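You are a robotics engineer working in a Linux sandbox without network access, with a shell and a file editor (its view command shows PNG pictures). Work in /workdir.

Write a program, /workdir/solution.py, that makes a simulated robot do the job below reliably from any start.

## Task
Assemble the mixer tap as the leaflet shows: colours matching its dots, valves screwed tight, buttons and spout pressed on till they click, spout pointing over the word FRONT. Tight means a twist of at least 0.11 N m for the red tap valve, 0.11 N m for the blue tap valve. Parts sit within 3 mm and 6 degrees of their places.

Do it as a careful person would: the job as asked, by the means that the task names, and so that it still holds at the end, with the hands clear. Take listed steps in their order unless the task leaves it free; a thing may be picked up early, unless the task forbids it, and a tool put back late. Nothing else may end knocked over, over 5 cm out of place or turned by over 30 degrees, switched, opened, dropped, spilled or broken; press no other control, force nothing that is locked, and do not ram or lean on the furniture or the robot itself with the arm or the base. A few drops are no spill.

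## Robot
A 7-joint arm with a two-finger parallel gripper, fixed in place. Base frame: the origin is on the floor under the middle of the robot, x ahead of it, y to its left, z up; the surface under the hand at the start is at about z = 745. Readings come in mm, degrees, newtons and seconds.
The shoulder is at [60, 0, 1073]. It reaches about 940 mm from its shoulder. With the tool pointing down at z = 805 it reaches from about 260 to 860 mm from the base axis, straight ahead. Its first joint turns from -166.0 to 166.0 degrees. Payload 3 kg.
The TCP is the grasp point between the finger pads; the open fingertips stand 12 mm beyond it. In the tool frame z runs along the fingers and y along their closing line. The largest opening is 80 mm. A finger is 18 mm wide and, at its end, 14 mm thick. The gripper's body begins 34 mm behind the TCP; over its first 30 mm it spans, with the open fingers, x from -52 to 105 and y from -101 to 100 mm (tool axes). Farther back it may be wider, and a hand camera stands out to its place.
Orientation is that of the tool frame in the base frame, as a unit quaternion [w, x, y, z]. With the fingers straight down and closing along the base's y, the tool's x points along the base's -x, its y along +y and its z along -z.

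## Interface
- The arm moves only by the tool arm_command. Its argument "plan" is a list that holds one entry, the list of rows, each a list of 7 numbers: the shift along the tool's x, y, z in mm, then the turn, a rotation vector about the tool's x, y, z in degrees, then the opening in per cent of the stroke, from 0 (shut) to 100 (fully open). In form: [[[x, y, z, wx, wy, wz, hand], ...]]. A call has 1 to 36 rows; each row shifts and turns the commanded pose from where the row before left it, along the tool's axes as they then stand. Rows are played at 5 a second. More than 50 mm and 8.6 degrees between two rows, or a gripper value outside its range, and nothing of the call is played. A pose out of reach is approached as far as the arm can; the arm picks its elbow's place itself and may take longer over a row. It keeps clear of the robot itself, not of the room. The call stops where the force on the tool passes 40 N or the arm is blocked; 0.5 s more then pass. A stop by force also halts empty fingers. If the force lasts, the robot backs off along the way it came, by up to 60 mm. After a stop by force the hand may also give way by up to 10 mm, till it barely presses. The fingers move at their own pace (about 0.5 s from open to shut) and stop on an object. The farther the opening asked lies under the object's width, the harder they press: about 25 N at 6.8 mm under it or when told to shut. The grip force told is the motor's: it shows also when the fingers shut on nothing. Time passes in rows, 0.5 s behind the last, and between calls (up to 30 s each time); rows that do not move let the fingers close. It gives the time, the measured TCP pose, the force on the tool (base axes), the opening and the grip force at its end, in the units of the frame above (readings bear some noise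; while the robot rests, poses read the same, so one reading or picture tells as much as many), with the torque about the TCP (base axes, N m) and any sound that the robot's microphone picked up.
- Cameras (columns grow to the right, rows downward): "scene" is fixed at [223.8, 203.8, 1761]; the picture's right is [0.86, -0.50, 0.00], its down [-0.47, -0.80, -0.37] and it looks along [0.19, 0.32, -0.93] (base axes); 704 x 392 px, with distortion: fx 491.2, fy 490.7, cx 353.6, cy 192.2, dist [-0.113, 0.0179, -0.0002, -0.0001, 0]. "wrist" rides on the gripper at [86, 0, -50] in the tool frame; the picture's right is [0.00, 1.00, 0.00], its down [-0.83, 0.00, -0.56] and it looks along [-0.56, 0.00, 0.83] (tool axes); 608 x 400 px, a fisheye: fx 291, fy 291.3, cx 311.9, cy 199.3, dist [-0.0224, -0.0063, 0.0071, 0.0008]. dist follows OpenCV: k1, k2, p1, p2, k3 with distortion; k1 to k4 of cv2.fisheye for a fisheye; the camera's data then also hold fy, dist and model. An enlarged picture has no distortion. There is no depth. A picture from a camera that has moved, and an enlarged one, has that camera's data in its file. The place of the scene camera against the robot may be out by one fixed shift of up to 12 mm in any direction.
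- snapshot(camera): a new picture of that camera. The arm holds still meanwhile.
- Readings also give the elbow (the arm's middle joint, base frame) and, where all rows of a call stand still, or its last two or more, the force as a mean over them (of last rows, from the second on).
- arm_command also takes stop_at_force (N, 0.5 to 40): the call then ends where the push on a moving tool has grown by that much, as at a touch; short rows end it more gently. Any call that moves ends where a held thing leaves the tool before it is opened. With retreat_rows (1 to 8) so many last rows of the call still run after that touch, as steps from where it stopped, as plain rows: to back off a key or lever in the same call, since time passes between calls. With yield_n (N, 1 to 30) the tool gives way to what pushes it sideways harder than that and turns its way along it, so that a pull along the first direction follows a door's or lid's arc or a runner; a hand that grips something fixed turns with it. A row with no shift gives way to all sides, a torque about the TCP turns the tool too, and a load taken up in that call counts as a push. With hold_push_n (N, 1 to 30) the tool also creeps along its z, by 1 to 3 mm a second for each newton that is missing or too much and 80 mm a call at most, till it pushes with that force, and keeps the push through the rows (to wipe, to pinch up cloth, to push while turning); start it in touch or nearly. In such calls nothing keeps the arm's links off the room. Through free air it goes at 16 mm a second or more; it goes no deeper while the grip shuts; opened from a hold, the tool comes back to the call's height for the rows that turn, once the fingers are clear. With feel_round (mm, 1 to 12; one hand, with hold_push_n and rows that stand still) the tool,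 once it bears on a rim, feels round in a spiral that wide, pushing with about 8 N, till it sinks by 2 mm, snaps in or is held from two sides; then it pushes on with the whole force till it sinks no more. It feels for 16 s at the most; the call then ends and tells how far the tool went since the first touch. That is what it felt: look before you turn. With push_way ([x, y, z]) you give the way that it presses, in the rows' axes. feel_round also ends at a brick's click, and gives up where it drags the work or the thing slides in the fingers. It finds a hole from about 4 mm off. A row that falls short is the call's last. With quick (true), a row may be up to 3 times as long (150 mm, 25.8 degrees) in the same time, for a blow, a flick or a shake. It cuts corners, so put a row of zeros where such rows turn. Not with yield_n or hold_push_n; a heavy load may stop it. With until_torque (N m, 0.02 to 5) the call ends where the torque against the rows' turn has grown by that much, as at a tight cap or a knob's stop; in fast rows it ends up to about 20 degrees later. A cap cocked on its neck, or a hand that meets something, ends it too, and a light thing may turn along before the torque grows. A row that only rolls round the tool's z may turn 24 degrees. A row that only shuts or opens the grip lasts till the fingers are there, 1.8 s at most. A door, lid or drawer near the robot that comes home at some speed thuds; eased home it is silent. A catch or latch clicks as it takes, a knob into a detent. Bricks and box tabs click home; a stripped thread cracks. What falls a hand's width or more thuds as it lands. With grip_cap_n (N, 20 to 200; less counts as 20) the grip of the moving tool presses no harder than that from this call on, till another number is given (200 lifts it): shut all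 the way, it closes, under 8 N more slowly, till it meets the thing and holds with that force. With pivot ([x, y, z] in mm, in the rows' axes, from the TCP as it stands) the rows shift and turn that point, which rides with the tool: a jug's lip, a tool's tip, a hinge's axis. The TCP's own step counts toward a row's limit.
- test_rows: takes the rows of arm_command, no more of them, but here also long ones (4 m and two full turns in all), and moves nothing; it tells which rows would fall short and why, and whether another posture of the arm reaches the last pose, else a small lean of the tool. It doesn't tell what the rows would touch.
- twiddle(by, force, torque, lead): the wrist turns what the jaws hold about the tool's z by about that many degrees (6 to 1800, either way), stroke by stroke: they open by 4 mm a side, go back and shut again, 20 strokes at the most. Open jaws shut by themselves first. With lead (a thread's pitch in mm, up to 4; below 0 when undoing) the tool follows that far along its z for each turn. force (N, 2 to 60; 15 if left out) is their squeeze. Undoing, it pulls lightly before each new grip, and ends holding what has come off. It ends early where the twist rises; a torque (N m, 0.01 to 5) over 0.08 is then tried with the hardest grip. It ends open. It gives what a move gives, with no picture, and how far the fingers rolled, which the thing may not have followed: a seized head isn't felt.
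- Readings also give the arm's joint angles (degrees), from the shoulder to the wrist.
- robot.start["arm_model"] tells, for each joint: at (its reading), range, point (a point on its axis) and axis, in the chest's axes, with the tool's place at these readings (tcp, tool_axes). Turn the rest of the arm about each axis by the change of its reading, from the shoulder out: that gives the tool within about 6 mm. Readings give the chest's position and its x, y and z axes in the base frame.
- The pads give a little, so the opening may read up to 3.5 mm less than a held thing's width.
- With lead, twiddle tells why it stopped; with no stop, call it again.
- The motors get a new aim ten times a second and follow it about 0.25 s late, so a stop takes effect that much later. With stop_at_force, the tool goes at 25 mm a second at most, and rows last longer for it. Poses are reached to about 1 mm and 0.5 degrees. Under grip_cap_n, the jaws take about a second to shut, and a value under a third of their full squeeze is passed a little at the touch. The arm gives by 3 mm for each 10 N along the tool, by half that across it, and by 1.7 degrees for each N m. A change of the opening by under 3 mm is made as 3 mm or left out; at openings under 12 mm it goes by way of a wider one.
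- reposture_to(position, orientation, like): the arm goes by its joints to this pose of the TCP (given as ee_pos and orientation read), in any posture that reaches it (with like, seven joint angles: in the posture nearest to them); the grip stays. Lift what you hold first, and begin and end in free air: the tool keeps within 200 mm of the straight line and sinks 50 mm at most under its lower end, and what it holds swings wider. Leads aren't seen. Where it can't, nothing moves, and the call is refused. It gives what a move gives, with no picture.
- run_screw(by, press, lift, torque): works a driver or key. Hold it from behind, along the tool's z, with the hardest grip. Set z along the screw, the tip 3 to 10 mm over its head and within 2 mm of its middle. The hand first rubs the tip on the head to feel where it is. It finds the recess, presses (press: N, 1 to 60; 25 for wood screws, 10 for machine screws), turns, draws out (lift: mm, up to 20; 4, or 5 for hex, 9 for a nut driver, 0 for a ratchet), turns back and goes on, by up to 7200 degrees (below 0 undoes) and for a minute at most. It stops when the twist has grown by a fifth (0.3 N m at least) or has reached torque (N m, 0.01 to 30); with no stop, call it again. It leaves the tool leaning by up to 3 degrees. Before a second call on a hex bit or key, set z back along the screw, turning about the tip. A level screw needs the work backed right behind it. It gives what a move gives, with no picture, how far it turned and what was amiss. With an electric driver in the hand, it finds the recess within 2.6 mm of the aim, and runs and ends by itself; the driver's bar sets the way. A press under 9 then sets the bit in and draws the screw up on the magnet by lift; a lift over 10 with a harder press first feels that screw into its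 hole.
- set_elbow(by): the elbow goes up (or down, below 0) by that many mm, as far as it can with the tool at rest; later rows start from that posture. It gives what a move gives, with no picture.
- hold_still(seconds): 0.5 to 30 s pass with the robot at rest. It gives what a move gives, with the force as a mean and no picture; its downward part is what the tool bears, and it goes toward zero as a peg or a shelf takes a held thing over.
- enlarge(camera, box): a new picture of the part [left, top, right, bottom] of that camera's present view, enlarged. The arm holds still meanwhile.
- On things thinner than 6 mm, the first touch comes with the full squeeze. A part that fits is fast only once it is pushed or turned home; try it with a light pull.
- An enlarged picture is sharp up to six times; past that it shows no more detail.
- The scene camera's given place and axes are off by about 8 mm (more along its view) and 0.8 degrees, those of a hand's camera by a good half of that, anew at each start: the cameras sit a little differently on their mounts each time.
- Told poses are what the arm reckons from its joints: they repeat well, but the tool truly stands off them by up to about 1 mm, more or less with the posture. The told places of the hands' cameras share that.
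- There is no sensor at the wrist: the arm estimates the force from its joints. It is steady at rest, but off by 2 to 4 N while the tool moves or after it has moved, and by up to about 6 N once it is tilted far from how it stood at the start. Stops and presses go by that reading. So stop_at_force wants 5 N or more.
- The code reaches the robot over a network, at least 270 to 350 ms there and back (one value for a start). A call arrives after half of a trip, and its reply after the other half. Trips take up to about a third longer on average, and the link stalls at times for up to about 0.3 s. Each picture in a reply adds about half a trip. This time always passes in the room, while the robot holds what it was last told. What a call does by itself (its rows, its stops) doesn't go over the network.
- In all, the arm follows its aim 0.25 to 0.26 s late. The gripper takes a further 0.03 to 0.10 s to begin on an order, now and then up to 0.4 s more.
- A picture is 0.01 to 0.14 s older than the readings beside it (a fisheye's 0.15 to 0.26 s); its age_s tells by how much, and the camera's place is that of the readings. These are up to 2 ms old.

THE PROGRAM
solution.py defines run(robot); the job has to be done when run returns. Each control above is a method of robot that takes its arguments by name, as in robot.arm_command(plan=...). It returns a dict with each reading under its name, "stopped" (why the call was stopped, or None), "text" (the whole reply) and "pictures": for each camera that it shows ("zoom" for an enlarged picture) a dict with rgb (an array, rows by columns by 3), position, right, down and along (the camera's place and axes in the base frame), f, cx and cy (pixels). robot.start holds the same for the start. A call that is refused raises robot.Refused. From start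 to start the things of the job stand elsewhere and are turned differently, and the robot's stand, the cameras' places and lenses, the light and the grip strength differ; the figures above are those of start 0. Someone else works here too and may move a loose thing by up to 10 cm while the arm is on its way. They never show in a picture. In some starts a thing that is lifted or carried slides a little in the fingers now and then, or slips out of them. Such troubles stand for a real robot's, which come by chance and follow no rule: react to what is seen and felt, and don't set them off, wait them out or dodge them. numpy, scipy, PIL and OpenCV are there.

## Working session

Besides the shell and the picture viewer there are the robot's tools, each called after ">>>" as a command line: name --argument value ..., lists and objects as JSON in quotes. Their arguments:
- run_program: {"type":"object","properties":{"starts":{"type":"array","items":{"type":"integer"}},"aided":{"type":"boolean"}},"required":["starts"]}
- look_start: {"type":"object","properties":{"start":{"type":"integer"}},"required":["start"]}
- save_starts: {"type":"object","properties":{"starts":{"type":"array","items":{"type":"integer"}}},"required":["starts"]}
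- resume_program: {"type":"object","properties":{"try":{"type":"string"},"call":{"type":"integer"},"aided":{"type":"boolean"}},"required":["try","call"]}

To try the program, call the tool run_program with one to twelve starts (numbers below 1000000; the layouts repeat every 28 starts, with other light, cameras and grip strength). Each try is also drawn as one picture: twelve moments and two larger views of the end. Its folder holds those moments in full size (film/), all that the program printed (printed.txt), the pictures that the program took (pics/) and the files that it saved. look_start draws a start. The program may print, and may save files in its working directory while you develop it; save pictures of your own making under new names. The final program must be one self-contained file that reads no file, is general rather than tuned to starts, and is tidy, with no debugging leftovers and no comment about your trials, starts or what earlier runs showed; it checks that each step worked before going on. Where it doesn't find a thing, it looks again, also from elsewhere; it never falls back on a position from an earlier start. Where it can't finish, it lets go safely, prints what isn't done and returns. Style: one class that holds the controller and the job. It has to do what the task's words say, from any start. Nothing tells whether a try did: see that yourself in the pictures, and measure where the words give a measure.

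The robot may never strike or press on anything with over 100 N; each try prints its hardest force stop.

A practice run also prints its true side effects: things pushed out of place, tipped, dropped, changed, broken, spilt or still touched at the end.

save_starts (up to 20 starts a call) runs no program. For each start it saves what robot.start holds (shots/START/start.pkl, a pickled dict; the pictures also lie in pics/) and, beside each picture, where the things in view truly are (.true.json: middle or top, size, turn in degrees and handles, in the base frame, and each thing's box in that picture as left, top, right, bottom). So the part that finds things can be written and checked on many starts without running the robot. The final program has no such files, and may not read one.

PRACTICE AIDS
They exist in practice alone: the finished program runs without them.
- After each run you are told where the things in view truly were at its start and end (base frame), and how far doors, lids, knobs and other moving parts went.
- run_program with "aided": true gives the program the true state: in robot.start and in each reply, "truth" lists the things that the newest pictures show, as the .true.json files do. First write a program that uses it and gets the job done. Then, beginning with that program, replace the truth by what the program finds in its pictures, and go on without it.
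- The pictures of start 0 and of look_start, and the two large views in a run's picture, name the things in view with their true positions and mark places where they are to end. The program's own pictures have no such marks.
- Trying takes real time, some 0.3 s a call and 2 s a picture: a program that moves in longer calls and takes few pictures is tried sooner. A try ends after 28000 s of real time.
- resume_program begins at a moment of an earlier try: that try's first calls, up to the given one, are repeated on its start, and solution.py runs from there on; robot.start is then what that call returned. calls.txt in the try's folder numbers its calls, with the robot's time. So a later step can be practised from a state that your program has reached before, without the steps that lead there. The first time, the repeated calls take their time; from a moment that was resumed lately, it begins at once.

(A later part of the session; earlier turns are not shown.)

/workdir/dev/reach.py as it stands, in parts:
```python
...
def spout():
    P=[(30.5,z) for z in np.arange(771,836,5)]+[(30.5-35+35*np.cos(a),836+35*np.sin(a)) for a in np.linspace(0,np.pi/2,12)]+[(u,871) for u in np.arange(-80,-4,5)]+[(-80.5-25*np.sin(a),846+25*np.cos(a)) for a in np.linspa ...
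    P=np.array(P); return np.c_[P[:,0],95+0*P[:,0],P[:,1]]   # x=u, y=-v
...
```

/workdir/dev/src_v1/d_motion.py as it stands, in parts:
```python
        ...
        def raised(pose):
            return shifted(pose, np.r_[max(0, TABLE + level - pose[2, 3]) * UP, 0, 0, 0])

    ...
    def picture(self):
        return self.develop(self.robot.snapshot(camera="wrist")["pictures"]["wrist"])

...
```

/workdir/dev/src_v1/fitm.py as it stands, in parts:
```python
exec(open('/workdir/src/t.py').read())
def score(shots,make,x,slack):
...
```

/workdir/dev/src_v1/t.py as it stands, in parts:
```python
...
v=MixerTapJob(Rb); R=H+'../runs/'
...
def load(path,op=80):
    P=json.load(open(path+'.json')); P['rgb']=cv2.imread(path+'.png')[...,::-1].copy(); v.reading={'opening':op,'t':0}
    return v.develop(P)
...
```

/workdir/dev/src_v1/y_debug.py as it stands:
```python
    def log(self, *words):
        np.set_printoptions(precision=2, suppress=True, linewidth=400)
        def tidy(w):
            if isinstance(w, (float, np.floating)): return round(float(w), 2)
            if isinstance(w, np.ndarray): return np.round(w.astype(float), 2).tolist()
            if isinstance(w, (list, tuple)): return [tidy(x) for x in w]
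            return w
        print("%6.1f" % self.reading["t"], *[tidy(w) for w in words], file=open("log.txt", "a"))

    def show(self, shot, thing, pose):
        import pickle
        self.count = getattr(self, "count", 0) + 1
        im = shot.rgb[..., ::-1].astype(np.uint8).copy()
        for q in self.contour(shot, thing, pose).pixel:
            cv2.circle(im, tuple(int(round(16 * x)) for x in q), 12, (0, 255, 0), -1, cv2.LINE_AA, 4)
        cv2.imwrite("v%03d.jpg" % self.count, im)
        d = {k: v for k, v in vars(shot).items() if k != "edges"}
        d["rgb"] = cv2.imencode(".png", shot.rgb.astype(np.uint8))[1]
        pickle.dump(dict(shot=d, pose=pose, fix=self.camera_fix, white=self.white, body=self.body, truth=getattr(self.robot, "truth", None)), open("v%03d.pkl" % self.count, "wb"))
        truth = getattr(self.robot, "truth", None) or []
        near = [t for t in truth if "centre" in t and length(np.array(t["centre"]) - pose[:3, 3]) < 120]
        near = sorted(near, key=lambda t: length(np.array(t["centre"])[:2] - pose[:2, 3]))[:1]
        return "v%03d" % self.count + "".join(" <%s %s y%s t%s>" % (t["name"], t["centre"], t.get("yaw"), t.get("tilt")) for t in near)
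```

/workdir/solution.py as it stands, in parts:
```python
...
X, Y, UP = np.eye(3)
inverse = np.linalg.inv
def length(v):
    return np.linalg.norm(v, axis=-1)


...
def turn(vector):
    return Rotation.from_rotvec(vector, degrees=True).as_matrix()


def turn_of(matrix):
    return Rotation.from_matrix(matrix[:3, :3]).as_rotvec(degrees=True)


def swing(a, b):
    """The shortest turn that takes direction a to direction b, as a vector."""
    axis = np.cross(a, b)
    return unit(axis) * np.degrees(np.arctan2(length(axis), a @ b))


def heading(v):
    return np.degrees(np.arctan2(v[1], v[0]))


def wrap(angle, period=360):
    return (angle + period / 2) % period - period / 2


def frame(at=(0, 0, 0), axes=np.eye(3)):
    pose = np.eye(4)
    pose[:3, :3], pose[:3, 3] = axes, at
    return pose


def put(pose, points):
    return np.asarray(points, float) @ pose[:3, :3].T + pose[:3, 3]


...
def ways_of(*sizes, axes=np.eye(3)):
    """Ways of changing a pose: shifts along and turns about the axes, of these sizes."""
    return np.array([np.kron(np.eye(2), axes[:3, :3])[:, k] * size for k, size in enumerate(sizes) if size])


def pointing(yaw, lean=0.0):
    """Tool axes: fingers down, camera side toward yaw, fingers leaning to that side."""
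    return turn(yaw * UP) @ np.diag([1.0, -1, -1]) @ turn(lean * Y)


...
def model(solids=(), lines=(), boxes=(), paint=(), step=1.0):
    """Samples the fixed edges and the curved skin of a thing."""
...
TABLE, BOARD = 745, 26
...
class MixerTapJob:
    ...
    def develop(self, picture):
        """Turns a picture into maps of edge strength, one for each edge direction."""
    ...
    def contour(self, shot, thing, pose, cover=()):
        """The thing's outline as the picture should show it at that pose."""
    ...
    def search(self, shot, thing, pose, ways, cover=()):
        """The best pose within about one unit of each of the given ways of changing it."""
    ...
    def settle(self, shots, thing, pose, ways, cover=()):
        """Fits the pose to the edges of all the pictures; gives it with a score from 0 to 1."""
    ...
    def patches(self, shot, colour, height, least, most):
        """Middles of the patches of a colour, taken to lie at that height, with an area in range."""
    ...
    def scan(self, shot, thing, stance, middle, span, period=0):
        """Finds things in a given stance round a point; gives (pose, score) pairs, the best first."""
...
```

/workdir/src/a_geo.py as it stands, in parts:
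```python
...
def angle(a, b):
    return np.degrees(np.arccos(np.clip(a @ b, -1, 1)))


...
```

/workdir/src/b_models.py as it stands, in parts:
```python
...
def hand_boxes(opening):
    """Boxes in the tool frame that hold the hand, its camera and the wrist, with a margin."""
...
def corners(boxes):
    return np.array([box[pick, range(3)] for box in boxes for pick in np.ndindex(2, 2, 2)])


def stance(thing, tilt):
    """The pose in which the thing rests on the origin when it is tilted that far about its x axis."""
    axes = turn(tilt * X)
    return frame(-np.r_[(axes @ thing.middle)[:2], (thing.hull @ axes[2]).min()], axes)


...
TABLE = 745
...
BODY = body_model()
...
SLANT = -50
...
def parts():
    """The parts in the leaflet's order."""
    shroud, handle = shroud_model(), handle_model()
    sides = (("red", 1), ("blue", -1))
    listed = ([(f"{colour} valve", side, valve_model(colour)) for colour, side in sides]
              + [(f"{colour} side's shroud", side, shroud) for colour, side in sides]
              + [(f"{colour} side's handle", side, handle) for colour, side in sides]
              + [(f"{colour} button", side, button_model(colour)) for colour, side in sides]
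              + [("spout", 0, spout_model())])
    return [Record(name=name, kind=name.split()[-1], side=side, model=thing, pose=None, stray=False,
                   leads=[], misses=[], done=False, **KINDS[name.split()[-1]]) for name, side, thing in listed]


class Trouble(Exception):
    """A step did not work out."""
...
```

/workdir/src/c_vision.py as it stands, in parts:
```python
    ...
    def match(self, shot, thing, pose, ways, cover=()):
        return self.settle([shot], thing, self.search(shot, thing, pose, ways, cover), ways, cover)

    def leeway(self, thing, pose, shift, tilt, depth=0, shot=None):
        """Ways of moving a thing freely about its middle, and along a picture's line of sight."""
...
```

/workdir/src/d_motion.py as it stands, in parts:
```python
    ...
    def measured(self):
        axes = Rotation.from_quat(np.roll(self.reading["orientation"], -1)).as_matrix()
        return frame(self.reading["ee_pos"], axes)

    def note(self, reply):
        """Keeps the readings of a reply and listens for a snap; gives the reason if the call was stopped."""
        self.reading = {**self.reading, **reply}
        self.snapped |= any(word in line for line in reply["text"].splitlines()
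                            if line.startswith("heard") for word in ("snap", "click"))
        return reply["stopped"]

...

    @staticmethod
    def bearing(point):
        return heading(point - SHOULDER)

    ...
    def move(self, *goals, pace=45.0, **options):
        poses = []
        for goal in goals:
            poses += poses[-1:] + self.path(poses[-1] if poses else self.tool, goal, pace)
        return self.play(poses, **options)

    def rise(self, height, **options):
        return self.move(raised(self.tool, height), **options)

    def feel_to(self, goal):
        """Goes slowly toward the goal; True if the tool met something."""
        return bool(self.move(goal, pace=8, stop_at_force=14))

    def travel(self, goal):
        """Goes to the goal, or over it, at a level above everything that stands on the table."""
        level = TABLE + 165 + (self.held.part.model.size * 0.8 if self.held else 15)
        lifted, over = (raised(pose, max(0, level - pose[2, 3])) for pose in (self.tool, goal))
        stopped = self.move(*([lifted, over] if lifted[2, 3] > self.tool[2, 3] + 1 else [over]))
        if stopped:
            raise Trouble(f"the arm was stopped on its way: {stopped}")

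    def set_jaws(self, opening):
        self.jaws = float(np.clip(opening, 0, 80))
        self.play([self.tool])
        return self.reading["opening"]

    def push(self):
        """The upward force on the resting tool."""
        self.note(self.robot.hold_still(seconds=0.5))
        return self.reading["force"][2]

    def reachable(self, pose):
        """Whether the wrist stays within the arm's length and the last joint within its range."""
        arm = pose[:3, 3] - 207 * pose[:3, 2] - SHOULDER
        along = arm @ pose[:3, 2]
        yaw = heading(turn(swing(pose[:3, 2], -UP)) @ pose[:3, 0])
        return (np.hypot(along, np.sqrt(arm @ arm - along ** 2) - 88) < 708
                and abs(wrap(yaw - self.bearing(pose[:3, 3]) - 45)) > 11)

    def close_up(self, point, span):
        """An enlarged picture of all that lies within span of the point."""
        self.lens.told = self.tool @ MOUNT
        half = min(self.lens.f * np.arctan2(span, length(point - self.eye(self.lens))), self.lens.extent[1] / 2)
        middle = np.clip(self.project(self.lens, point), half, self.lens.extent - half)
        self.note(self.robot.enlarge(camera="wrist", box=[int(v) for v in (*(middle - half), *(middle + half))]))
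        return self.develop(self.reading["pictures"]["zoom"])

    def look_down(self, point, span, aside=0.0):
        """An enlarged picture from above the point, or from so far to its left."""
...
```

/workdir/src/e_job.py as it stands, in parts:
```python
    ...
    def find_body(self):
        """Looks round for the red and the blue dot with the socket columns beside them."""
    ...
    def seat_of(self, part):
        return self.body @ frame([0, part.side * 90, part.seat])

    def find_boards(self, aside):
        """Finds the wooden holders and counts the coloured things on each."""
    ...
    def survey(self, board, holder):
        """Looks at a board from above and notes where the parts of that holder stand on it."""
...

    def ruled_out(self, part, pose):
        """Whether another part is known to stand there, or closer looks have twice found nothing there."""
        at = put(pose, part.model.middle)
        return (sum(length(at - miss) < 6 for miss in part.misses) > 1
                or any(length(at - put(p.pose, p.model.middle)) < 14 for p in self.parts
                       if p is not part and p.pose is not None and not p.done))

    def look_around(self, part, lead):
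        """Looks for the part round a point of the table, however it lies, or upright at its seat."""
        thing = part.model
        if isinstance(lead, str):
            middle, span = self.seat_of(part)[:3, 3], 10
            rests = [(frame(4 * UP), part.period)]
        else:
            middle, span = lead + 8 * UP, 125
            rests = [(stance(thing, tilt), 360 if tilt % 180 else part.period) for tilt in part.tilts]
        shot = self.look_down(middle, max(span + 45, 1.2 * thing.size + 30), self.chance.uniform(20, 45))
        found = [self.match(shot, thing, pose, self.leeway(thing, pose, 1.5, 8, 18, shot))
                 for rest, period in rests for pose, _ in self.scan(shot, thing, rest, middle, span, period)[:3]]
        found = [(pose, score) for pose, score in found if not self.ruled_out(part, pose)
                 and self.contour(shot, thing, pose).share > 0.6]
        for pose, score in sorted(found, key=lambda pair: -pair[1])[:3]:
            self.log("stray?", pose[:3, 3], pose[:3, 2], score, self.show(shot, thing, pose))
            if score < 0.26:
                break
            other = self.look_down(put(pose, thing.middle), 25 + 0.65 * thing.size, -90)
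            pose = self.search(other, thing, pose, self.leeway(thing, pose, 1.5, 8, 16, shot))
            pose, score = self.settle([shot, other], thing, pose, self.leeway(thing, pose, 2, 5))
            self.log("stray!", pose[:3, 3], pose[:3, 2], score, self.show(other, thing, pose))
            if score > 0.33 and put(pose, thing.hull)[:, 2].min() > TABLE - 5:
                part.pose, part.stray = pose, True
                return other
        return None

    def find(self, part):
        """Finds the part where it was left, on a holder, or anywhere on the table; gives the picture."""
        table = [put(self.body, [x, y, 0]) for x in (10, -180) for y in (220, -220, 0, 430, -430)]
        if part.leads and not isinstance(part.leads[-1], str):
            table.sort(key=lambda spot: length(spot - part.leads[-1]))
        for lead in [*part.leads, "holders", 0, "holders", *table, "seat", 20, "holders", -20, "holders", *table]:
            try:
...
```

```bash
cd /workdir && python3 - <<'EOF'
import re
p='src/d_motion.py'; s=open(p).read()
a=s.index('    def note('); b=s.index('    @staticmethod\n    def bearing')
s=s[:a]+'''    def note(self, reply, track=()):
        """Keeps the readings of a reply, listens for a snap and notices a lost part."""
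        self.reading = {**self.reading, **reply}
        self.snapped |= any(word in line for line in reply["text"].splitlines()
                            if line.startswith("heard") for word in ("snap", "click"))
        if self.held and self.reading["opening"] < 3:
            self.lose(track)
        return reply["stopped"]

    def lose(self, track):
        """Notes where to look for the part that has slipped out on this track of the tool."""
        self.tool = self.measured()
        part, here = self.held.part, self.tool[:3, 3]
        self.held = part.pose = None
        spot = next(pose[:3, 3] for pose in [*track, self.tool] if length(pose[:3, 3] - here) < 110)
        part.lead = np.r_[spot[:2], TABLE]
        part.on_tap = length((self.seat_of(part)[:3, 3] - here)[:2]) < 40
        raise Trouble(f"the {part.name} slipped out of the fingers")

    def play(self, poses, **options):
        """Takes the tool through the poses; gives the reason if it was stopped."""
        for first in range(0, len(poses), 36):
            chain = [self.tool, *poses[first:first + 36]]
            steps = [inverse(a) @ b for a, b in zip(chain, chain[1:])]
            rows = [[*map(float, np.r_[s[:3, 3], turn_of(s)]), float(self.jaws / 0.8)] for s in steps]
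            stopped = self.note(self.robot.arm_command(plan=[rows], **options), chain)
            if "out of reach" in self.reading["text"]:
                stopped = stopped or "out of reach"
            self.tool = self.measured() if stopped else chain[-1]
            if stopped:
                return stopped
        return None

'''+s[b:]
a=s.index('    def travel('); b=s.index('    def set_jaws')
s=s[:a]+'''    def depth(self, pose):
        """How far the hand and what it holds reach below the TCP at that pose."""
        points = corners(hand_boxes(self.reading["opening"]))
        if self.held:
            points = np.r_[points, put(self.held.pose, self.held.part.model.hull)]
        return -(points @ pose[2, :3]).min()

    def travel(self, goal):
        """Goes to the goal, or over it, at a level above everything that stands on the table."""
        level = TABLE + 160 + max(self.depth(self.tool), self.depth(goal))
        lifted, over = (raised(pose, max(0, level - pose[2, 3])) for pose in (self.tool, goal))
        stopped = self.move(*([lifted, over] if lifted[2, 3] > self.tool[2, 3] + 1 else [over]))
        if stopped:
            raise Trouble(f"the arm was stopped on its way: {stopped}")

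'''+s[b:]
open(p,'w').write(s)

p='src/b_models.py'; s=open(p).read()
s=s.replace("leads=[], misses=[], done=False,","lead=None, on_tap=False, misses=[], done=False,")
open(p,'w').write(s)

p='src/e_job.py'; s=open(p).read()
a=s.index('    def ruled_out(')
s=s[:a]+'''    def ruled_out(self, part, pose):
        """Whether another part is known to stand there, or closer looks have twice found nothing there."""
        at = put(pose, part.model.middle)
        others = [p for p in self.parts if p is not part and p.pose is not None
                  and (not p.done or p.model is part.model)]
        return (sum(length(at - miss) < 6 for miss in part.misses) > 1
                or any(length(at - put(p.pose, p.model.middle)) < 14 for p in others))

    def look_on_holders(self, part, aside=None):
        """Looks for the part on the holders; these are sought afresh if a side to look from is given."""
        if aside is not None:
            self.find_boards(aside)
        for board in sorted(self.boards, key=lambda b: b.coloured, reverse=not part.holder)[:3]:
            shot = self.survey(board, part.holder)
            if part.pose is not None:
                return shot
        return None

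    def look_around(self, part, spot=None):
        """Looks for the part round a spot of the table, however it lies, or else upright at its seat."""
        thing = part.model
        if spot is None:
            middle, span = self.seat_of(part)[:3, 3], 10
            rests = [(frame(4 * UP), part.period)]
        else:
            middle, span = spot + 8 * UP, 125
            rests = [(stance(thing, tilt), 360 if tilt % 180 else part.period) for tilt in part.tilts]
        shot = self.look_down(middle, max(span + 45, 1.2 * thing.size + 30), self.chance.uniform(20, 45))
        found = [self.match(shot, thing, pose, self.leeway(thing, pose, 1.5, 8, 18, shot))
                 for rest, period in rests for pose, _ in self.scan(shot, thing, rest, middle, span, period)[:3]]
        found = [(pose, score) for pose, score in found if not self.ruled_out(part, pose)
                 and self.contour(shot, thing, pose).share > 0.6]
        for pose, score in sorted(found, key=lambda pair: -pair[1])[:3]:
            self.log("stray?", pose[:3, 3], pose[:3, 2], score, self.show(shot, thing, pose))
            if score < 0.26:
                break
            other = self.look_down(put(pose, thing.middle), 25 + 0.65 * thing.size, -90)
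            pose = self.search(other, thing, pose, self.leeway(thing, pose, 1.5, 8, 16, shot))
            pose, score = self.settle([shot, other], thing, pose, self.leeway(thing, pose, 2, 5))
            self.log("stray!", pose[:3, 3], pose[:3, 2], score, self.show(other, thing, pose))
            if score > 0.33 and put(pose, thing.hull)[:, 2].min() > TABLE - 5:
                part.pose, part.stray = pose, True
                return other
        return None

    def find(self, part):
        """Finds the part where it was left, on a holder, or anywhere on the table; gives the picture."""
        spots = [put(self.body, [x, y, 0]) for x in (10, -180) for y in (220, -220, 0, 430, -430)]
        looks = [(self.look_around, None)] if part.on_tap else []
        if part.lead is not None:
            spots.sort(key=lambda spot: length(spot - part.lead))
            looks.append((self.look_around, part.lead))
        table = [(self.look_around, spot) for spot in (*spots, None)]
        holders = [(self.look_on_holders, aside) for aside in (None, 0, 20, -20)]
        for look, where in looks + holders[:2] + table + holders[2:] + table:
            try:
                shot = look(part, where)
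                if shot:
                    return shot
            except Trouble as trouble:
                print(f"While looking for the {part.name}: {trouble}.")
        return None

    # ---------------------------------------------------------------- taking

    def obstacles(self, part, near):
        """Points that fill all that is known to stand near a place, but for the part itself."""
        points = np.concatenate([put(self.body, BODY.hull), *(board.hull for board in self.boards),
                                 *(put(p.pose, p.model.hull) for p in self.parts
                                   if p is not part and p.pose is not None)])
        points = points[length((points - near)[:, :2]) < 260]
        points = np.concatenate([points - drop * UP for drop in (0, 14, 28, 45, 70, 95)])
        return points[points[:, 2] > TABLE]

    def clear(self, tool, opening, obstacles):
        boxes, local = hand_boxes(opening), put(inverse(tool), obstacles)
        return (put(tool, corners(boxes))[:, 2].min() > self.body[2, 3]
                and not any(((local > low) & (local < high)).all(1).any() for low, high in boxes))

    def grasp_options(self, part, pose, may_lean):
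        """Lists the ways of gripping the part as (cost, yaw, lean)."""
        up, outward = pose[:3, 2], self.bearing(pose[:3, 3])
        if angle(up, UP) < 30:
            own = heading(pose[:3, 0]) if part.period else outward
            wish = {"valve": outward - 70, "handle": outward - 70, "spout": own}.get(part.kind, outward)
            return [(lean * (3 if part.period else 1) + abs(wrap(yaw - wish)) / 8, yaw, lean)
                    for yaw in own + np.arange(0, 360, min(part.period, 180) or 15)
                    for lean in (range(0, 46, 3) if may_lean else [0])]
        yaws = heading(-up) + np.array([0, 180]) if angle(up, UP) < 150 else outward + SLANT + np.arange(0, 360, 15)
        options = [(10 + lean + abs(wrap(yaw - outward - SLANT)) / 20, yaw, lean)
                   for yaw in yaws for lean in range(0, 37, 6)]
        if part.kind != "handle" and abs(wrap(yaws[0] - outward + 65)) < 45:
            options += [(0, yaws[0], 49), (1, yaws[0], 45)]
        return options

    def grasps(self, part, pose, grip=None):
        """Tool poses within reach that grip the part, the handiest first."""
        tilt = angle(pose[:3, 2], UP)
        at = put(pose, grip or (part.grip if tilt < 30 else part.waist * UP))
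        slope = turn(swing(UP, pose[:3, 2]) * (6 < tilt < 30))
        for _, yaw, lean in sorted(self.grasp_options(part, pose, grip or part.stray or not part.holder)):
            for height in lean / 14 + np.arange(3) if tilt < 30 else np.arange(3, 9):
                tool = frame(at + height * UP, slope @ pointing(yaw, lean))
                if self.reachable(tool) and self.reachable(raised(tool, 140)):
                    yield tool

    def grasp_for(self, part, pose, grip=None):
        """The handiest grasp that is clear of all else, or None."""
        obstacles = self.obstacles(part, pose[:3, 3])
        return next((t for t in self.grasps(part, pose, grip) if self.clear(t, part.width + 14, obstacles)), None)

    def grip(self, part, shot, grip=None):
        """Closes on the part after a second look from close by."""
        thing, pose = part.model, part.pose
        tool = self.grasp_for(part, pose, grip)
        if tool is None:
            raise Trouble(f"the hand can't get at the {part.name}")
        self.jaws = part.width + 14
        self.travel(raised(tool, 48))
        if self.feel_to(raised(tool, 48)):
            raise Trouble(f"something is in the way to the {part.name}")
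        near = self.close_up(put(pose, thing.middle), 22 + 0.45 * thing.size)
        spin = part.period and min(4, 200 / thing.size)
        ways = self.leeway(thing, pose, 3, 4) if part.stray else ways_of(4, 4, 0, 0, 0, spin)
        again, score = self.match(near, thing, pose, ways)
        self.log("near", again[:3, 3] - pose[:3, 3], score, self.show(near, thing, again))
        if score < 0.28 or length(again[:3, 3] - pose[:3, 3]) > 5:
            part.misses.append(put(pose, thing.middle))
            raise Trouble(f"the {part.name} is not where it was seen")
        ways = self.leeway(thing, pose, 1, 3) if part.stray else ways_of(1, 1, 1, 0, 0, spin)
        pose, score = max((self.settle([shot, near], thing, start, ways) for start in (pose, again)),
                          key=lambda pair: pair[1])
        self.log("both", pose[:3, 3], heading(pose[:3, 0]), pose[:3, 2], score)
        planned, tool = tool, self.grasp_for(part, pose, grip)
        if tool is None or length(turn_of(inverse(planned) @ tool)) > 8:
            tool = frame(planned[:3, 3] + pose[:3, 3] - part.pose[:3, 3], planned[:3, :3])
        goal = frame(self.tool[:3, 3] + tool[:3, 3] - near.hand[:3, 3], tool[:3, :3])
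        if self.move(raised(goal, 36), goal, pace=8, stop_at_force=14):
            raise Trouble(f"the fingers met something beside the {part.name}")
        width = self.set_jaws(0)
        self.log("width", width, "lean", angle(tool[:3, 2], -UP), "yaw", wrap(heading(tool[:3, 0]) - self.ahead))
        if width < 6 or abs(width - part.width) > 3.5 and angle(pose[:3, 2], UP) < 30:
            raise Trouble(f"the fingers missed the {part.name}")
        self.held = Record(part=part, pose=inverse(tool) @ pose, origin=pose)

    def slide_holder(self, distance):
        """Slides the holder toward the robot by the gripped spout."""
        before = self.tool[:3, 3]
        self.move(frame(before - distance * self.body[:3, 0], self.tool[:3, :3]), pace=8, stop_at_force=25)
        shift = (self.tool[:3, 3] - before) * [1, 1, 0]
        self.pulled -= shift @ self.body[:3, 0]
        board = min(self.boards, key=lambda b: length(b.at - before))
        board.at, board.hull = board.at + shift, board.hull + shift
        self.held.origin = frame(shift) @ self.held.origin
        self.log("slid", shift, self.pulled)

    def pull_holder(self, shot):
        """Draws the spout's holder nearer, until all that stands on it is within reach."""
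        waiting = [p for p in self.parts if p.holder and not p.done and not p.stray and p.pose is not None]
        distance = next((d for d in range(15, 170, 5) if all(
            any(True for _ in self.grasps(p, frame((8 - d) * self.body[:3, 0]) @ p.pose)) for p in waiting)), None)
        if distance is None or not waiting or waiting[-1].kind != "spout":
            raise Trouble("the holder can't be drawn nearer")
        self.grip(waiting[-1], shot, (-95, 0, 103))
        self.slide_holder(distance)
        self.let_go()

    def take(self, part, shot):
        """Grips the part and lifts it; False if it is already fast on the tap."""
        self.grip(part, shot)
        if part.kind == "spout" and not part.stray and self.pulled > 3:
            self.slide_holder(-max((d for d in np.linspace(0, self.pulled, 20) if self.reachable(
                frame(d * self.body[:3, 0] + 30 * UP) @ self.tool)), default=0))
        if not self.rise(26, pace=7, stop_at_force=18):
            return True
        if length((self.held.origin - self.seat_of(part))[:3, 3]) > 12:
            self.let_go()
            raise Trouble(f"the {part.name} did not come free")
        return False

    def let_go(self):
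        self.held = None
        self.set_jaws(self.reading["opening"] + 16)
        self.move(self.tool @ frame(-55 * UP))

    def put_down(self, goal):
        self.travel(goal)
        self.feel_to(goal)
        self.let_go()

    def lay_down(self):
        """Lays the held part in front of the tap, turned so that it is easier to stand up from there."""
        part, hold = self.held.part, self.held.pose
        spots = put(self.body, [(-150, y, 0) for y in (0, 60, -60, 120, -120)])
        spot = max(spots, key=lambda s: length((self.obstacles(part, s) - s)[:, :2]).min(initial=90))
        way, axes = self.bearing(spot) + SLANT, self.held.origin[:3, :3] @ hold[:3, :3].T
        if angle(self.held.origin[:3, 2], UP) < 30:
            axes = turn((self.bearing(spot) - self.bearing(self.held.origin[:3, 3])) * UP) @ axes
        elif angle(axes[:, 2], -UP) > 40 and not part.period:
            axes = pointing(way, -22)
        else:
            axes = turn((way - heading(-self.held.origin[:3, 2])) * UP) @ axes
        goal = frame(spot - axes @ put(hold, part.model.middle) * [1, 1, 0], axes)
        part.lead, part.on_tap, part.pose = spot, False, None
        self.log("lay down", spot, angle(axes @ hold[:3, 2], UP))
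        self.put_down(raised(goal, self.depth(goal)))

    # ---------------------------------------------------------------- fitting

    def camera_low(self):
        """Whether the hand has to lean its camera down in order to hold the part upright."""
        return self.held.pose[0, 2] < -0.3

    def can_mount(self):
        return (angle(self.held.pose[:3, 2], -UP) < 55
                and (self.held.part.kind in ("valve", "spout") or not self.camera_low()))

    def holds_true(self):
        """Whether the hold is good for making the part fast; a valve has to turn about the tool's axis."""
        part, hold = self.held.part, self.held.pose
        return not self.camera_low() and (part.kind != "valve" or (
            angle(hold[:3, 2], -UP) < 2.5 and length(hold[:2, 3]) < 1.8 and hold[2, 3] < part.grip[2] + 6))

    def height(self):
        """How far the held part is above its seat."""
        return (self.measured() @ self.held.pose - self.seat_of(self.held.part))[2, 3]

    def carry_pose(self, height):
        """The tool pose that holds the part upright, that high above its seat."""
        part, hold = self.held.part, self.held.pose
        axes, seat = pointing(0), self.seat_of(part)[:3, 3]
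        if angle(hold[:3, 2], -UP) > 1.5:
            axes = turn(swing(axes @ hold[:3, 2], UP)) @ axes
        if self.camera_low():
            yaws = SLANT + 180 + np.array([0, 12, -12, 24, -24])
        elif part.kind in ("handle", "spout"):
            yaws = [-wrap(heading(axes @ hold[:3, 0]), part.period)]
        else:
            yaws = [0]
        turned = [turn((self.ahead + yaw) * UP) @ axes for yaw in yaws]
        poses = [frame(seat - axes @ hold[:3, 3], axes) for axes in turned]
        obstacles = self.obstacles(part, seat)
        return raised(next((pose for pose in poses if self.clear(
            raised(pose, part.halt), part.width + 16, obstacles)), poses[0]), height)

    def check_hold(self):
        """Measures where the part sits in the fingers; gives the tool's pose in that picture."""
        part = self.held.part
        focus, span, sway = ((-15, 0, 25), 60, 1) if part.kind == "spout" else (part.grip - 18 * UP, 48, 2)
        shot = self.close_up(put(self.tool @ self.held.pose, focus), span)
        expected = shot.hand @ self.held.pose
        pose, score = expected, 0.25
        for wide, slid in ((1, 0), (3, 4), (3, 16), (3, 28))[:4 if part.kind == "valve" else 2]:
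            ways = ways_of(2 * wide, 1, 2.5 * wide, sway * wide, 2 * sway * wide, part.period and sway,
                           axes=shot.hand, pivot=(shot.hand - expected)[:3, 3])
            pose, score = max((pose, score), self.match(shot, part.model, raised(expected, -slid), ways),
                              key=lambda pair: pair[1])
            if score > 0.48:
                break
        self.log("held", (inverse(shot.hand) @ pose)[:3, 3], "was", self.held.pose[:3, 3],
                 turn_of(inverse(expected) @ pose), score, self.show(shot, part.model, pose))
        self.held.pose = inverse(shot.hand) @ pose
        return shot.hand

    def line_up(self, offset):
        """Brings the held part just above its seat."""
        part = self.held.part
        hover = part.entry + 9
        for _ in range(3):
            if self.feel_to(self.carry_pose(hover + 8)):
                self.rise(12)
            now = self.check_hold() @ self.held.pose
            if length(turn_of(inverse(self.tool) @ self.carry_pose(0))) < 2:
                break
        tip = put(now, part.model.hull[:, 2].min() * UP)
        seat = self.seat_of(part)[:3, 3]
        shift = np.r_[(seat + offset - tip)[:2], seat[2] + hover - now[2, 3]]
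        self.log("shift", shift)
        self.move(frame(shift) @ self.tool)

    def lower(self):
        """Lowers the held part gently; True if it slid on as far as it should."""
        halt, unloaded = self.held.part.halt, self.push()
        for _ in range(3):
            stopped = self.rise(halt - self.height(), pace=2.5, stop_at_force=11)
            self.log("lower", self.height(), self.reading["force"], bool(stopped))
            if self.height() < halt + 2 or self.push() > unloaded + 7:
                break
        return self.height() < halt + 4

    def press_home(self):
        """Presses on until the part snaps in, then takes the load off."""
        unloaded = self.push()
        for _ in range(18):
            if self.snapped or self.reading["force"][2] > unloaded + 28:
                break
            self.rise(-2)
            self.log("press", self.height(), self.reading["force"], self.snapped)
        self.rise((self.measured() - self.tool)[2, 3])
        return self.snapped

    def mount(self):
        """Puts the held part on the tap, and presses it home if it is one that clicks."""
        part = self.held.part
        self.travel(self.carry_pose(part.entry + 17))
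        for offset in (0 * X, X, -X, Y, -Y):
            self.line_up(1.2 * offset)
            self.snapped = False
            clicks = part.kind in ("button", "spout") and self.holds_true()
            if self.lower() and (not clicks or self.press_home()):
                return
            if self.rise(part.entry + 17 - self.height(), pace=7, stop_at_force=18):
                return
        raise Trouble(f"the {part.name} does not go on")

    def screw_tight(self):
        """Turns the gripped valve until a fresh stroke moves it no further."""
        self.held = None
        for _ in range(5):
            stopped = self.note(self.robot.twiddle(by=1500, force=20, torque=0.25, lead=2))
            self.tool, self.jaws = self.measured(), self.reading["opening"]
            self.log("twiddle", stopped, self.reading["ee_pos"], self.reading["fingers rolled"])
            if "twist" in (stopped or "") and abs(self.reading["fingers rolled"]) < 40:
                return True
        return False

    def inspect(self, part):
        """Looks from two sides whether the part sits in its place."""
        thing, seat, shots = part.model, self.seat_of(part), []
        for yaw in (0, -70):
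            self.move(frame(put(seat, part.grip) + 55 * UP, pointing(self.ahead + yaw)))
            shots.append(self.close_up(put(seat, np.array(part.grip) / 2), 24 + 0.45 * thing.size))
        cover = [(BODY, self.body)] + [(p.model, p.pose) for p in self.parts if p.done and p.side == part.side]
        spin = {"valve": 30, "handle": 8, "spout": 4}.get(part.kind, 0)
        starts = [self.search(shot, thing, seat, ways_of(0.7, 0.7, 7, 0, 0, spin), cover) for shot in shots]
        pose, score = max((self.settle(shots, thing, start, ways_of(1, 1, 2, 1, 1, min(spin, 2)), cover)
                           for start in [seat, *starts]), key=lambda pair: pair[1])
        off = inverse(seat) @ pose
        self.log("seat", off[:3, 3], turn_of(off), score, self.show(shots[0], thing, pose), self.show(shots[1], thing, pose))
        part.pose = pose
        askew = length(turn_of(off)) if part.kind in ("handle", "spout") else angle(off[:3, 2], UP)
        return score > 0.25 and length(off[:3, 3]) < 2.5 and askew < 4.5

    def attempt(self, part, shot):
        """Takes the found part one step on; True once it is fast in its place."""
        if part.holder and not part.stray and self.grasp_for(part, part.pose) is None:
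            self.pull_holder(shot)
            return False
        if self.take(part, shot):
            if not self.can_mount():
                self.lay_down()
                return False
            self.mount()
        part.on_tap, part.lead = True, put(self.body, [0, part.side * 90, 0])
        fast = self.holds_true() and (part.kind != "valve" or self.screw_tight())
        self.let_go()
        return fast and self.inspect(part)

    def recover(self):
        """Frees the hand; a held part goes back on its holder, or on the table."""
        try:
            if self.held and self.held.part.stray:
                self.lay_down()
            elif self.held:
                self.put_down(self.held.origin @ inverse(self.held.pose))
        except (Trouble, self.robot.Refused) as trouble:
            print(f"While setting a part down: {trouble}.")
        if self.held or self.jaws == 0:
            self.let_go()

    def fit(self, part):
        for _ in range(12):
            shot = self.find(part)
            if shot is None:
                raise Trouble(f"the {part.name} was not found")
            try:
                if self.attempt(part, shot):
                    part.done = True
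                    self.log("DONE", part.name)
                    return
            except (Trouble, self.robot.Refused) as trouble:
                print(f"Trying again: {trouble}.")
                self.log("TROUBLE", trouble)
                self.recover()
        raise Trouble(f"the {part.name} could not be fitted")

    def run(self):
        try:
            self.find_body()
            self.find_boards(0)
            for part in self.parts:
                self.fit(part)
        except (Trouble, self.robot.Refused) as trouble:
            print(f"Giving up: {trouble}.")
            self.recover()
        self.rise(max(0, TABLE + 290 - self.tool[2, 3]))
        left = [part.name for part in self.parts if not part.done]
        print("Not done: " + ", ".join(left) + "." if left else "The tap is assembled.")
'''
open(p,'w').write(s)

p='src/y_debug.py'; s=open(p).read()
s=s.replace('''d = {k: v for k, v in vars(shot).items() if k != "edges"}''','''d = {k: v for k, v in vars(shot).items() if k not in ("edges", "widened", "fingers")}
        d["opening"] = float(2 * np.abs(shot.fingers.boxes[0][:, 1]).min())''')
s=s.replace('''print("%6.1f" % self.reading["t"],''','''import resource
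        if words[0] == "DONE": words += (resource.getrusage(resource.RUSAGE_SELF).ru_maxrss // 1024, "MB")
        print("%6.1f" % self.reading["t"],''')
open(p,'w').write(s)
EOF
grep -n "fingers rolled" -r runs/019_start0/calls.txt | head -3; ./mk.sh z_dbg; python3 -m pyflakes solution.py; wc -l solution.py
```

```text
1204 solution.py
python3.13: No module named pyflakes
```

```bash
cd /workdir && cat > dev/lint.py <<'EOF'
import ast,sys,builtins
src=open('/workdir/solution.py').read(); t=ast.parse(src)
cls=[n for n in t.body if isinstance(n,ast.ClassDef) and n.name=='MixerTapJob'][0]
meths={f.name for f in cls.body if isinstance(f,ast.FunctionDef)}
attrs={n.attr for n in ast.walk(cls) if isinstance(n,ast.Attribute) and isinstance(n.value,ast.Name) and n.value.id=='self' and isinstance(n.ctx,ast.Store)}
used={n.attr for n in ast.walk(cls) if isinstance(n,ast.Attribute) and isinstance(n.value,ast.Name) and n.value.id=='self' and isinstance(n.ctx,ast.Load)}
print('unknown self.', used-meths-attrs); print('unused methods', meths-used-{'__init__','run'}); print('unused attrs',attrs-used)
defined={n.id for n in ast.walk(t) if isinstance(n,ast.Name) and isinstance(n.ctx,ast.Store)}|{n.name for n in ast.walk(t) if isinstance(n,(ast.FunctionDef,ast.ClassDef))}|{a.arg for n in ast.walk(t) if isinstance(n,ast.arguments) for a in n.args+n.kwonlyargs+[x for x in (n.vararg,n.kwarg) if x]}|{(a.asname or a.name) for n in ast.walk(t) if isinstance(n,(ast.Import,ast.ImportFrom)) for a in n.names}|{n.name for n in ast.walk(t) if isinstance(n,ast.ExceptHandler)}
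loads={n.id for n in ast.walk(t) if isinstance(n,ast.Name) and isinstance(n.ctx,ast.Load)}
print('undefined',loads-defined-set(dir(builtins)))
top={n.name for n in t.body if isinstance(n,(ast.FunctionDef,ast.ClassDef))}
print('unused top',top-loads-{'run'})
print('long lines',[i+1 for i,l in enumerate(src.splitlines()) if len(l)>120 and 'self.log' not in l])
EOF
python3 dev/lint.py; cat > src/t5.py <<'EOF'
exec(open('/workdir/src/t.py').read())
import resource
# offline check of the top-view survey and grasp planning on saved pictures
for run,st,ns in ((19,0,(8,28)),):
    for n in ns:
        d=pickle.load(open(R+'%03d_start%d/v%03d.pkl'%(run,st,n),'rb')); s=d['shot']; T=s['told']
        v.reading={'opening':s['opening'],'t':0}; v.camera_fix=d['fix']; v.white=np.float32(d['white']); v.body=d['body']; v.ahead=heading(v.body[:3,0])
        shot=v.develop(dict(rgb=cv2.imdecode(s['rgb'],1),position=T[:3,3],right=T[:3,0],down=T[:3,1],along=T[:3,2],f=s['f'],cx=s['centre'][0],cy=s['centre'][1],dist=s['dist']))
        v.look_down=lambda *a:shot
        v.log=lambda *a:print(*a); v.show=lambda *a:''
        b=v.patches(shot,'wood',v.body[2,3]+BOARD,70,300); print([x.at for x in b])
        v.boards.append(b[0]); t0=time.time(); v.survey(b[0],int(n>20)); print(time.time()-t0)
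        for p in v.parts:
            if p.holder==int(n>20):
                t0=time.time(); g=v.grasp_for(p,p.pose)
                print(p.name,p.pose[:3,3],None if g is None else (g[:3,3],wrap(heading(g[:3,0])-v.ahead),angle(g[:3,2],-UP)),time.time()-t0)
print(resource.getrusage(resource.RUSAGE_SELF).ru_maxrss//1024)
EOF
cd /tmp && python3 /workdir/src/t5.py 2>&1 | cut -c1-330
```

```text
unknown self. set()
unused methods set()
unused attrs set()
undefined set()
unused top set()
long lines [289, 1179, 1183, 1198]
[array([238.48, 728.1 , 772.29])]
scan red valve [(array([224.14, 657.26, 772.29]), np.float64(0.525972850678733)), (array([224.14, 657.27, 772.29]), np.float64(0.5190196078431373)), (array([258.08, 803.49, 772.29]), np.float64(0.30273001508295627))] 
scan blue valve [(array([168.07, 714.41, 772.29]), np.float64(0.5525767551899675)), (array([168.13, 714.46, 772.29]), np.float64(0.5401085687582668)), (array([314.53, 745.76, 772.29]), np.float64(0.3011463046757164))] 
scan red side's shroud [(array([270.31, 702.43, 772.29]), np.float64(0.547855671949145)), (array([214.74, 759.71, 772.29]), np.float64(0.49415395787944805)), (array([169.88, 719.47, 772.29]), np.float64(0.20306826434277414))] 
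scan red button [(array([257.77, 801.9 , 772.29]), np.float64(0.7872788139646102)), (array([221.73, 653.24, 772.29]), np.float64(0.4302706206449522)), (array([313.58, 744.47, 772.29]), np.float64(0.3088155633455332))] 
scan blue button [(array([313.58, 744.47, 772.29]), np.float64(0.7720388968595568)), (array([162.42, 715.02, 772.29]), np.float64(0.4750524733006015)), (array([257.77, 801.9 , 772.29]), np.float64(0.31491153027839147))] 
6.940342426300049
red valve [224.14 657.26 772.29] (array([224.14, 657.26, 792.79]), np.float64(-60.39126804440505), np.float64(8.537736462515939e-07)) 0.0023708343505859375
blue valve [168.07 714.41 772.29] (array([168.07, 714.41, 792.79]), np.float64(-55.01298164445413), np.float64(0.0)) 0.0020868778228759766
red side's shroud [270.31 702.43 772.29] (array([270.31, 702.43, 795.29]), np.float64(28.35103179722188), np.float64(0.0)) 0.0025670528411865234
blue side's shroud [214.74 759.71 772.29] (array([214.74, 759.71, 795.29]), np.float64(33.5066672893565), np.float64(0.0)) 0.0024156570434570312
red button [257.77 801.9  772.29] (array([257.77, 801.9 , 786.65]), np.float64(31.164816023527578), np.float64(12.000000000000018)) 0.008086442947387695
blue button [313.58 744.47 772.29] (array([313.58, 744.47, 785.79]), np.float64(26.209200268363702), np.float64(0.0)) 0.002463102340698242
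[array([739.15, 265.12, 772.29])]
scan red side's handle [(array([714.51, 204.93, 774.29]), np.float64(0.5729713423831071)), (array([781.81, 272.16, 774.29]), np.float64(0.46636500754147814)), (array([714.54, 204.95, 774.29]), np.float64(0.3424132730015083))] 
scan spout [(array([735.7 , 360.56, 772.29]), np.float64(0.5395590142671854)), (array([635.86, 261.08, 772.29]), np.float64(0.40383036935704514)), (array([724.59, 371.82, 772.29]), np.float64(0.3447511312217194))] 
10.595473766326904
red side's handle [714.51 204.93 774.29] (array([714.51, 204.93, 787.29]), np.float64(-89.9518625643899), np.float64(8.537736462515939e-07)) 0.0028259754180908203
blue side's handle [781.81 272.16 774.29] (array([781.81, 272.16, 787.29]), np.float64(-90.0932657925164), np.float64(0.0)) 0.002574920654296875
spout [735.7  360.56 772.29] (array([697.53, 322.36, 875.29]), np.float64(0.041898682051453306), np.float64(0.0)) 0.0024297237396240234
150
```

```bash
cd /workdir && for d in runs/019_* runs/018_*; do echo $d $(grep -m1 calibrated $d/log.txt | cut -c1-120) $(grep -c "scan spout" $d/log.txt); done
```

```text
runs/019_start0 27.5 calibrated [-4.42, 2.72, -1.46, 0.17, -0.18, 0.25] [502.68, 438.28, 746.29] 44.98 0.12 1
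runs/019_start1 26.4 calibrated [-2.07, 0.88, 1.7, 0.26, -0.05, -0.27] [537.17, 402.92, 745.39] 45.0 0.1 0
runs/019_start10 28.1 calibrated [5.06, -0.72, 3.83, 0.25, -0.4, -0.04] [573.26, 437.83, 745.4] 45.05 0.11 2
runs/019_start11 0
runs/019_start15 30.9 calibrated [2.15, -2.93, -3.09, 0.05, -0.07, 0.11] [714.36, -144.94, 745.61] -0.04 0.11 2
runs/019_start2 34.0 calibrated [3.4, 0.85, 0.16, 0.5, 0.06, 0.25] [537.8, 403.14, 745.59] 44.98 0.11 2
runs/019_start3 33.5 calibrated [-2.24, 0.54, 2.86, 0.04, -0.31, -0.15] [572.96, 438.25, 745.73] 44.98 0.11 2
runs/019_start4 0
runs/019_start5 0
runs/019_start6 27.3 calibrated [-1.83, 0.23, 5.31, 0.42, -0.13, 0.45] [606.47, 403.47, 745.02] 45.07 0.13 2
runs/019_start8 27.0 calibrated [-0.03, -1.52, 6.95, 0.19, 0.16, 0.33] [467.12, 473.77, 745.58] 44.95 0.11 2
runs/019_start9 0
runs/018_start0
runs/018_start15
runs/018_start21
runs/018_start7grep: runs/018_start0/log.txt: No such file or directory
grep: runs/018_start0/log.txt: No such file or directory
grep: runs/018_start15/log.txt: No such file or directory
grep: runs/018_start15/log.txt: No such file or directory
grep: runs/018_start21/log.txt: No such file or directory
grep: runs/018_start21/log.txt: No such file or directory
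grep: runs/018_start7/log.txt: No such file or directory
grep: runs/018_start7/log.txt: No such file or directory
```

>>> run_program --starts '[1,4,5,15]' --aided true

```text
start 1: the program ran to its end; ended at 1235 s after 203 calls; force stops 0; side effects: none; picture: runs/021_start1/film.png
truly, at the start (base frame, mm): tap shroud middle [294.0, 686.0, 784.0], turned -38.0 degrees; cross handle middle [782.0, 150.0, 781.0], turned -41.0 degrees; tap shroud middle [231.0, 736.0, 784.0], turned -38.0 degrees; cross handle middle [845.0, 222.0, 781.0], turned -41.0 degrees; red tap valve middle [254.0, 635.0, 788.0], turned -38.0 degrees; red index button middle [269.0, 783.0, 778.0], turned -38.0 degrees; blue tap valve middle [191.0, 685.0, 788.0], turned -38.0 degrees; blue index button middle [331.0, 733.0, 778.0], turned -38.0 degrees; tap spout middle [749.0, 257.0, 819.0], turned -41.0 degrees; tap body middle [537.0, 403.0, 780.0], turned -45.0 degrees; mixer tap leaflet middle [655.0, 640.0, 878.0], turned -47.0 degrees; spout holder middle [788.0, 225.0, 781.0], turned -41.0 degrees
truly, at the end (base frame, mm): tap shroud middle [294.0, 686.0, 784.0], turned -38.0 degrees; tap shroud middle [231.0, 736.0, 784.0], turned -38.0 degrees; red tap valve middle [456.0, 453.0, 824.0], turned 21.0 degrees; red index button middle [269.0, 783.0, 778.0], turned -38.0 degrees; blue tap valve middle [191.0, 685.0, 788.0], turned -38.0 degrees; blue index button middle [331.0, 733.0, 778.0], turned -38.0 degrees; tap body middle [526.0, 396.0, 780.0], turned -39.0 degrees; mixer tap leaflet middle [655.0, 640.0, 878.0], turned -47.0 degrees; valve holder middle [260.0, 707.0, 758.0], turned -38.0 degrees
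Trying again: the red valve did not come free.
Trying again: the red valve did not come free.
Trying again: the red valve did not come free.
Trying again: the red valve did not come free.
Trying again: the red valve did not come free.
Giving up: the red valve could not be fitted.
Not done: red valve, blue valve, red side's shroud, blue side's shroud, red side's handle, blue side's handle, red button, blue button, spout.

start 4: the program ran to its end; ended at 1073 s after 125 calls; force stops 0; side effects: none; picture: runs/021_start4/film.png
truly, at the start (base frame, mm): tap shroud middle [256.0, 707.0, 784.0], turned -45.0 degrees; cross handle middle [714.0, 205.0, 781.0], turned -45.0 degrees; tap shroud middle [199.0, 764.0, 784.0], turned -45.0 degrees; cross handle middle [781.0, 272.0, 781.0], turned -45.0 degrees; red tap valve middle [210.0, 661.0, 788.0], turned -45.0 degrees; red index button middle [242.0, 806.0, 778.0], turned -45.0 degrees; blue tap valve middle [153.0, 718.0, 788.0], turned -45.0 degrees; blue index button middle [298.0, 749.0, 778.0], turned -45.0 degrees; tap spout middle [689.0, 314.0, 819.0], turned -45.0 degrees
truly, at the end (base frame, mm): tap shroud middle [256.0, 707.0, 784.0], turned -45.0 degrees; cross handle middle [714.0, 205.0, 781.0], turned -45.0 degrees; tap shroud middle [199.0, 763.0, 784.0], turned -45.0 degrees; cross handle middle [781.0, 272.0, 781.0], turned -45.0 degrees; red tap valve middle [438.0, 501.0, 824.0], turned 13.0 degrees; red index button middle [242.0, 806.0, 778.0], turned -45.0 degrees; blue tap valve middle [562.0, 370.0, 824.0], turned 14.0 degrees; blue index button middle [298.0, 749.0, 778.0], turned -45.0 degrees; tap spout middle [689.0, 314.0, 819.0], turned -45.0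 degrees; tap body middle [500.0, 435.0, 780.0], turned -46.0 degrees; spout holder middle [725.0, 279.0, 781.0], turned -45.0 degrees; mixer tap leaflet middle [706.0, 638.0, 878.0], turned -37.0 degrees
truly, parts that move: vice handle turns from 0 (shut) to 4900 (open) degrees: 0 at the start, 0 to 0 on the way, 0 at the end
While looking for the blue valve: the arm was stopped on its way: out of reach.
While looking for the blue valve: the arm was stopped on its way: out of reach.
While looking for the blue valve: the arm was stopped on its way: out of reach.
While looking for the blue valve: the arm was stopped on its way: out of reach.
While looking for the blue valve: the arm was stopped on its way: out of reach.
While looking for the blue valve: the arm was stopped on its way: out of reach.
While looking for the blue valve: the arm was stopped on its way: out of reach.
While looking for the blue valve: the arm was stopped on its way: out of reach.
While looking for the blue valve: the arm was stopped on its way: out of reach.
While looking for the blue valve: the arm was stopped on its way: out of reach.
While looking for the blue valve: the arm was stopped on its way: out of reach.
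While looking for the blue valve: the arm was stopped on its way: out of reach.
While looking for the blue valve: the arm was stopped on its way: out of reach.
While looking for the blue valve: the arm was stopped on its way: out of reach.
While looking for the blue valve: the arm was stopped on its way: out of reach.
While looking for the blue valve: the arm was stopped on its way: out of reach.
While looking for the blue valve: the arm was stopped on its way: out of reach.
While looking for the blue valve: the arm was stopped on its way: out of reach.
While looking for the blue valve: the arm was stopped on its way: out of reach.
While looking for the blue valve: the arm was stopped on its way: out of reach.
While looking for the blue valve: the arm was stopped on its way: out of reach.
While looking for the blue valve: the arm was stopped on its way: out of reach.
While looking for the blue valve: the arm was stopped on its way: out of reach.
While looking for the blue valve: the arm was stopped on its way: out of reach.
While looking for the blue valve: the arm was stopped on its way: out of reach.
While looking for the blue valve: the arm was stopped on its way: out of reach.
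While looking for the blue valve: the arm was stopped on its way: out of reach.
While looking for the blue valve: the arm was stopped on its way: out of reach.
Giving up: the blue valve was not found.
Not done: blue valve, red side's shroud, blue side's shroud, red side's handle, blue side's handle, red button, blue button, spout.

start 5: the program ran to its end; ended at 1424 s after 266 calls; force stops 0; side effects: none; picture: runs/021_start5/film.png
truly, at the start (base frame, mm): tap shroud middle [280.0, 740.0, 784.0], turned -36.0 degrees; cross handle middle [750.0, 240.0, 781.0], turned -45.0 degrees; tap shroud middle [215.0, 787.0, 784.0], turned -36.0 degrees; cross handle middle [817.0, 308.0, 781.0], turned -45.0 degrees; red tap valve middle [242.0, 687.0, 788.0], turned -36.0 degrees; red index button middle [250.0, 836.0, 778.0], turned -36.0 degrees; blue tap valve middle [177.0, 734.0, 788.0], turned -36.0 degrees; blue index button middle [315.0, 789.0, 778.0], turned -36.0 degrees; tap spout middle [724.0, 349.0, 819.0], turned -45.0 degrees
truly, at the end (base frame, mm): tap shroud middle [280.0, 740.0, 784.0], turned -36.0 degrees; tap shroud middle [215.0, 787.0, 784.0], turned -36.0 degrees; red tap valve middle [455.0, 522.0, 824.0], turned 21.0 degrees; red index button middle [250.0, 836.0, 778.0], turned -36.0 degrees; blue tap valve middle [177.0, 734.0, 788.0], turned -36.0 degrees; blue index button middle [315.0, 789.0, 778.0], turned -36.0 degrees; tap spout middle [724.0, 349.0, 819.0], turned -45.0 degrees; tap body middle [526.0, 466.0, 780.0], turned -39.0 degrees; mixer tap leaflet middle [640.0, 740.0, 878.0], turned -49.0 degrees; valve holder middle [245.0, 759.0, 758.0], turned -36.0 degrees
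Trying again: the red valve did not come free.
Trying again: the red valve did not come free.
Trying again: the red valve did not come free.
Trying again: the red valve did not come free.
Trying again: the red valve did not come free.
Trying again: the red valve did not come free.
Giving up: the red valve could not be fitted.
Not done: red valve, blue valve, red side's shroud, blue side's shroud, red side's handle, blue side's handle, red button, blue button, spout.

start 15: the program ran to its end; ended at 1862 s after 602 calls; force stops 0; side effects: none; picture: runs/021_start15/film.png
truly, at the start (base frame, mm): tap shroud middle [743.0, 229.0, 784.0], turned -81.0 degrees; cross handle middle [700.0, -460.0, 781.0], turned -90.0 degrees; tap shroud middle [730.0, 308.0, 784.0], turned -81.0 degrees; cross handle middle [795.0, -460.0, 781.0], turned -90.0 degrees; red tap valve middle [679.0, 219.0, 788.0], turned -81.0 degrees; red index button middle [790.0, 318.0, 778.0], turned -81.0 degrees; blue tap valve middle [666.0, 298.0, 788.0], turned -81.0 degrees; blue index button middle [803.0, 239.0, 778.0], turned -81.0 degrees; tap spout middle [759.0, -365.0, 819.0], turned -90.0 degrees
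truly, at the end (base frame, mm): tap shroud middle [565.0, -145.0, 758.0], turned -121.0 degrees; cross handle middle [700.0, -460.0, 781.0], turned -90.0 degrees; tap shroud middle [709.0, -54.0, 820.0], turned -105.0 degrees; cross handle middle [795.0, -460.0, 781.0], turned -90.0 degrees; red tap valve middle [709.0, -54.0, 824.0], turned -30.0 degrees; red index button middle [790.0, 318.0, 778.0], turned -81.0 degrees; blue tap valve middle [710.0, -234.0, 824.0], turned -30.0 degrees; blue index button middle [803.0, 239.0, 778.0], turned -81.0 degrees; tap spout middle [759.0, -365.0, 819.0], turned -90.0 degrees; tap body middle [710.0, -144.0, 780.0], turned -90.0 degrees; spout holder middle [760.0, -415.0, 781.0], turned -90.0 degrees; mixer tap leaflet middle [983.0, -119.0, 878.0], turned -93.0 degrees
truly, parts that move: vice handle turns from 0 (shut) to 4900 (open) degrees: 0 at the start, 0 to 0 on the way, 0 at the end; vice jaw slides from -2 (shut) to 55 (open) mm: -2 at the start, -2 to -2 on the way, -2 at the end
Trying again: the red side's shroud slipped out of the fingers.
Trying again: the red side's shroud does not go on.
Trying again: the blue side's shroud is not where it was seen.
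Trying again: the blue side's shroud did not come free.
Trying again: the blue side's shroud is not where it was seen.
Trying again: the fingers met something beside the blue side's shroud.
Trying again: the blue side's shroud did not come free.
Trying again: the blue side's shroud did not come free.
Trying again: the blue side's shroud did not come free.
Trying again: the blue side's shroud did not come free.
Trying again: the blue side's shroud is not where it was seen.
Trying again: the blue side's shroud did not come free.
Trying again: the blue side's shroud is not where it was seen.
Trying again: the blue side's shroud is not where it was seen.
Giving up: the blue side's shroud could not be fitted.
Not done: blue side's shroud, red side's handle, blue side's handle, red button, blue button, spout.
```

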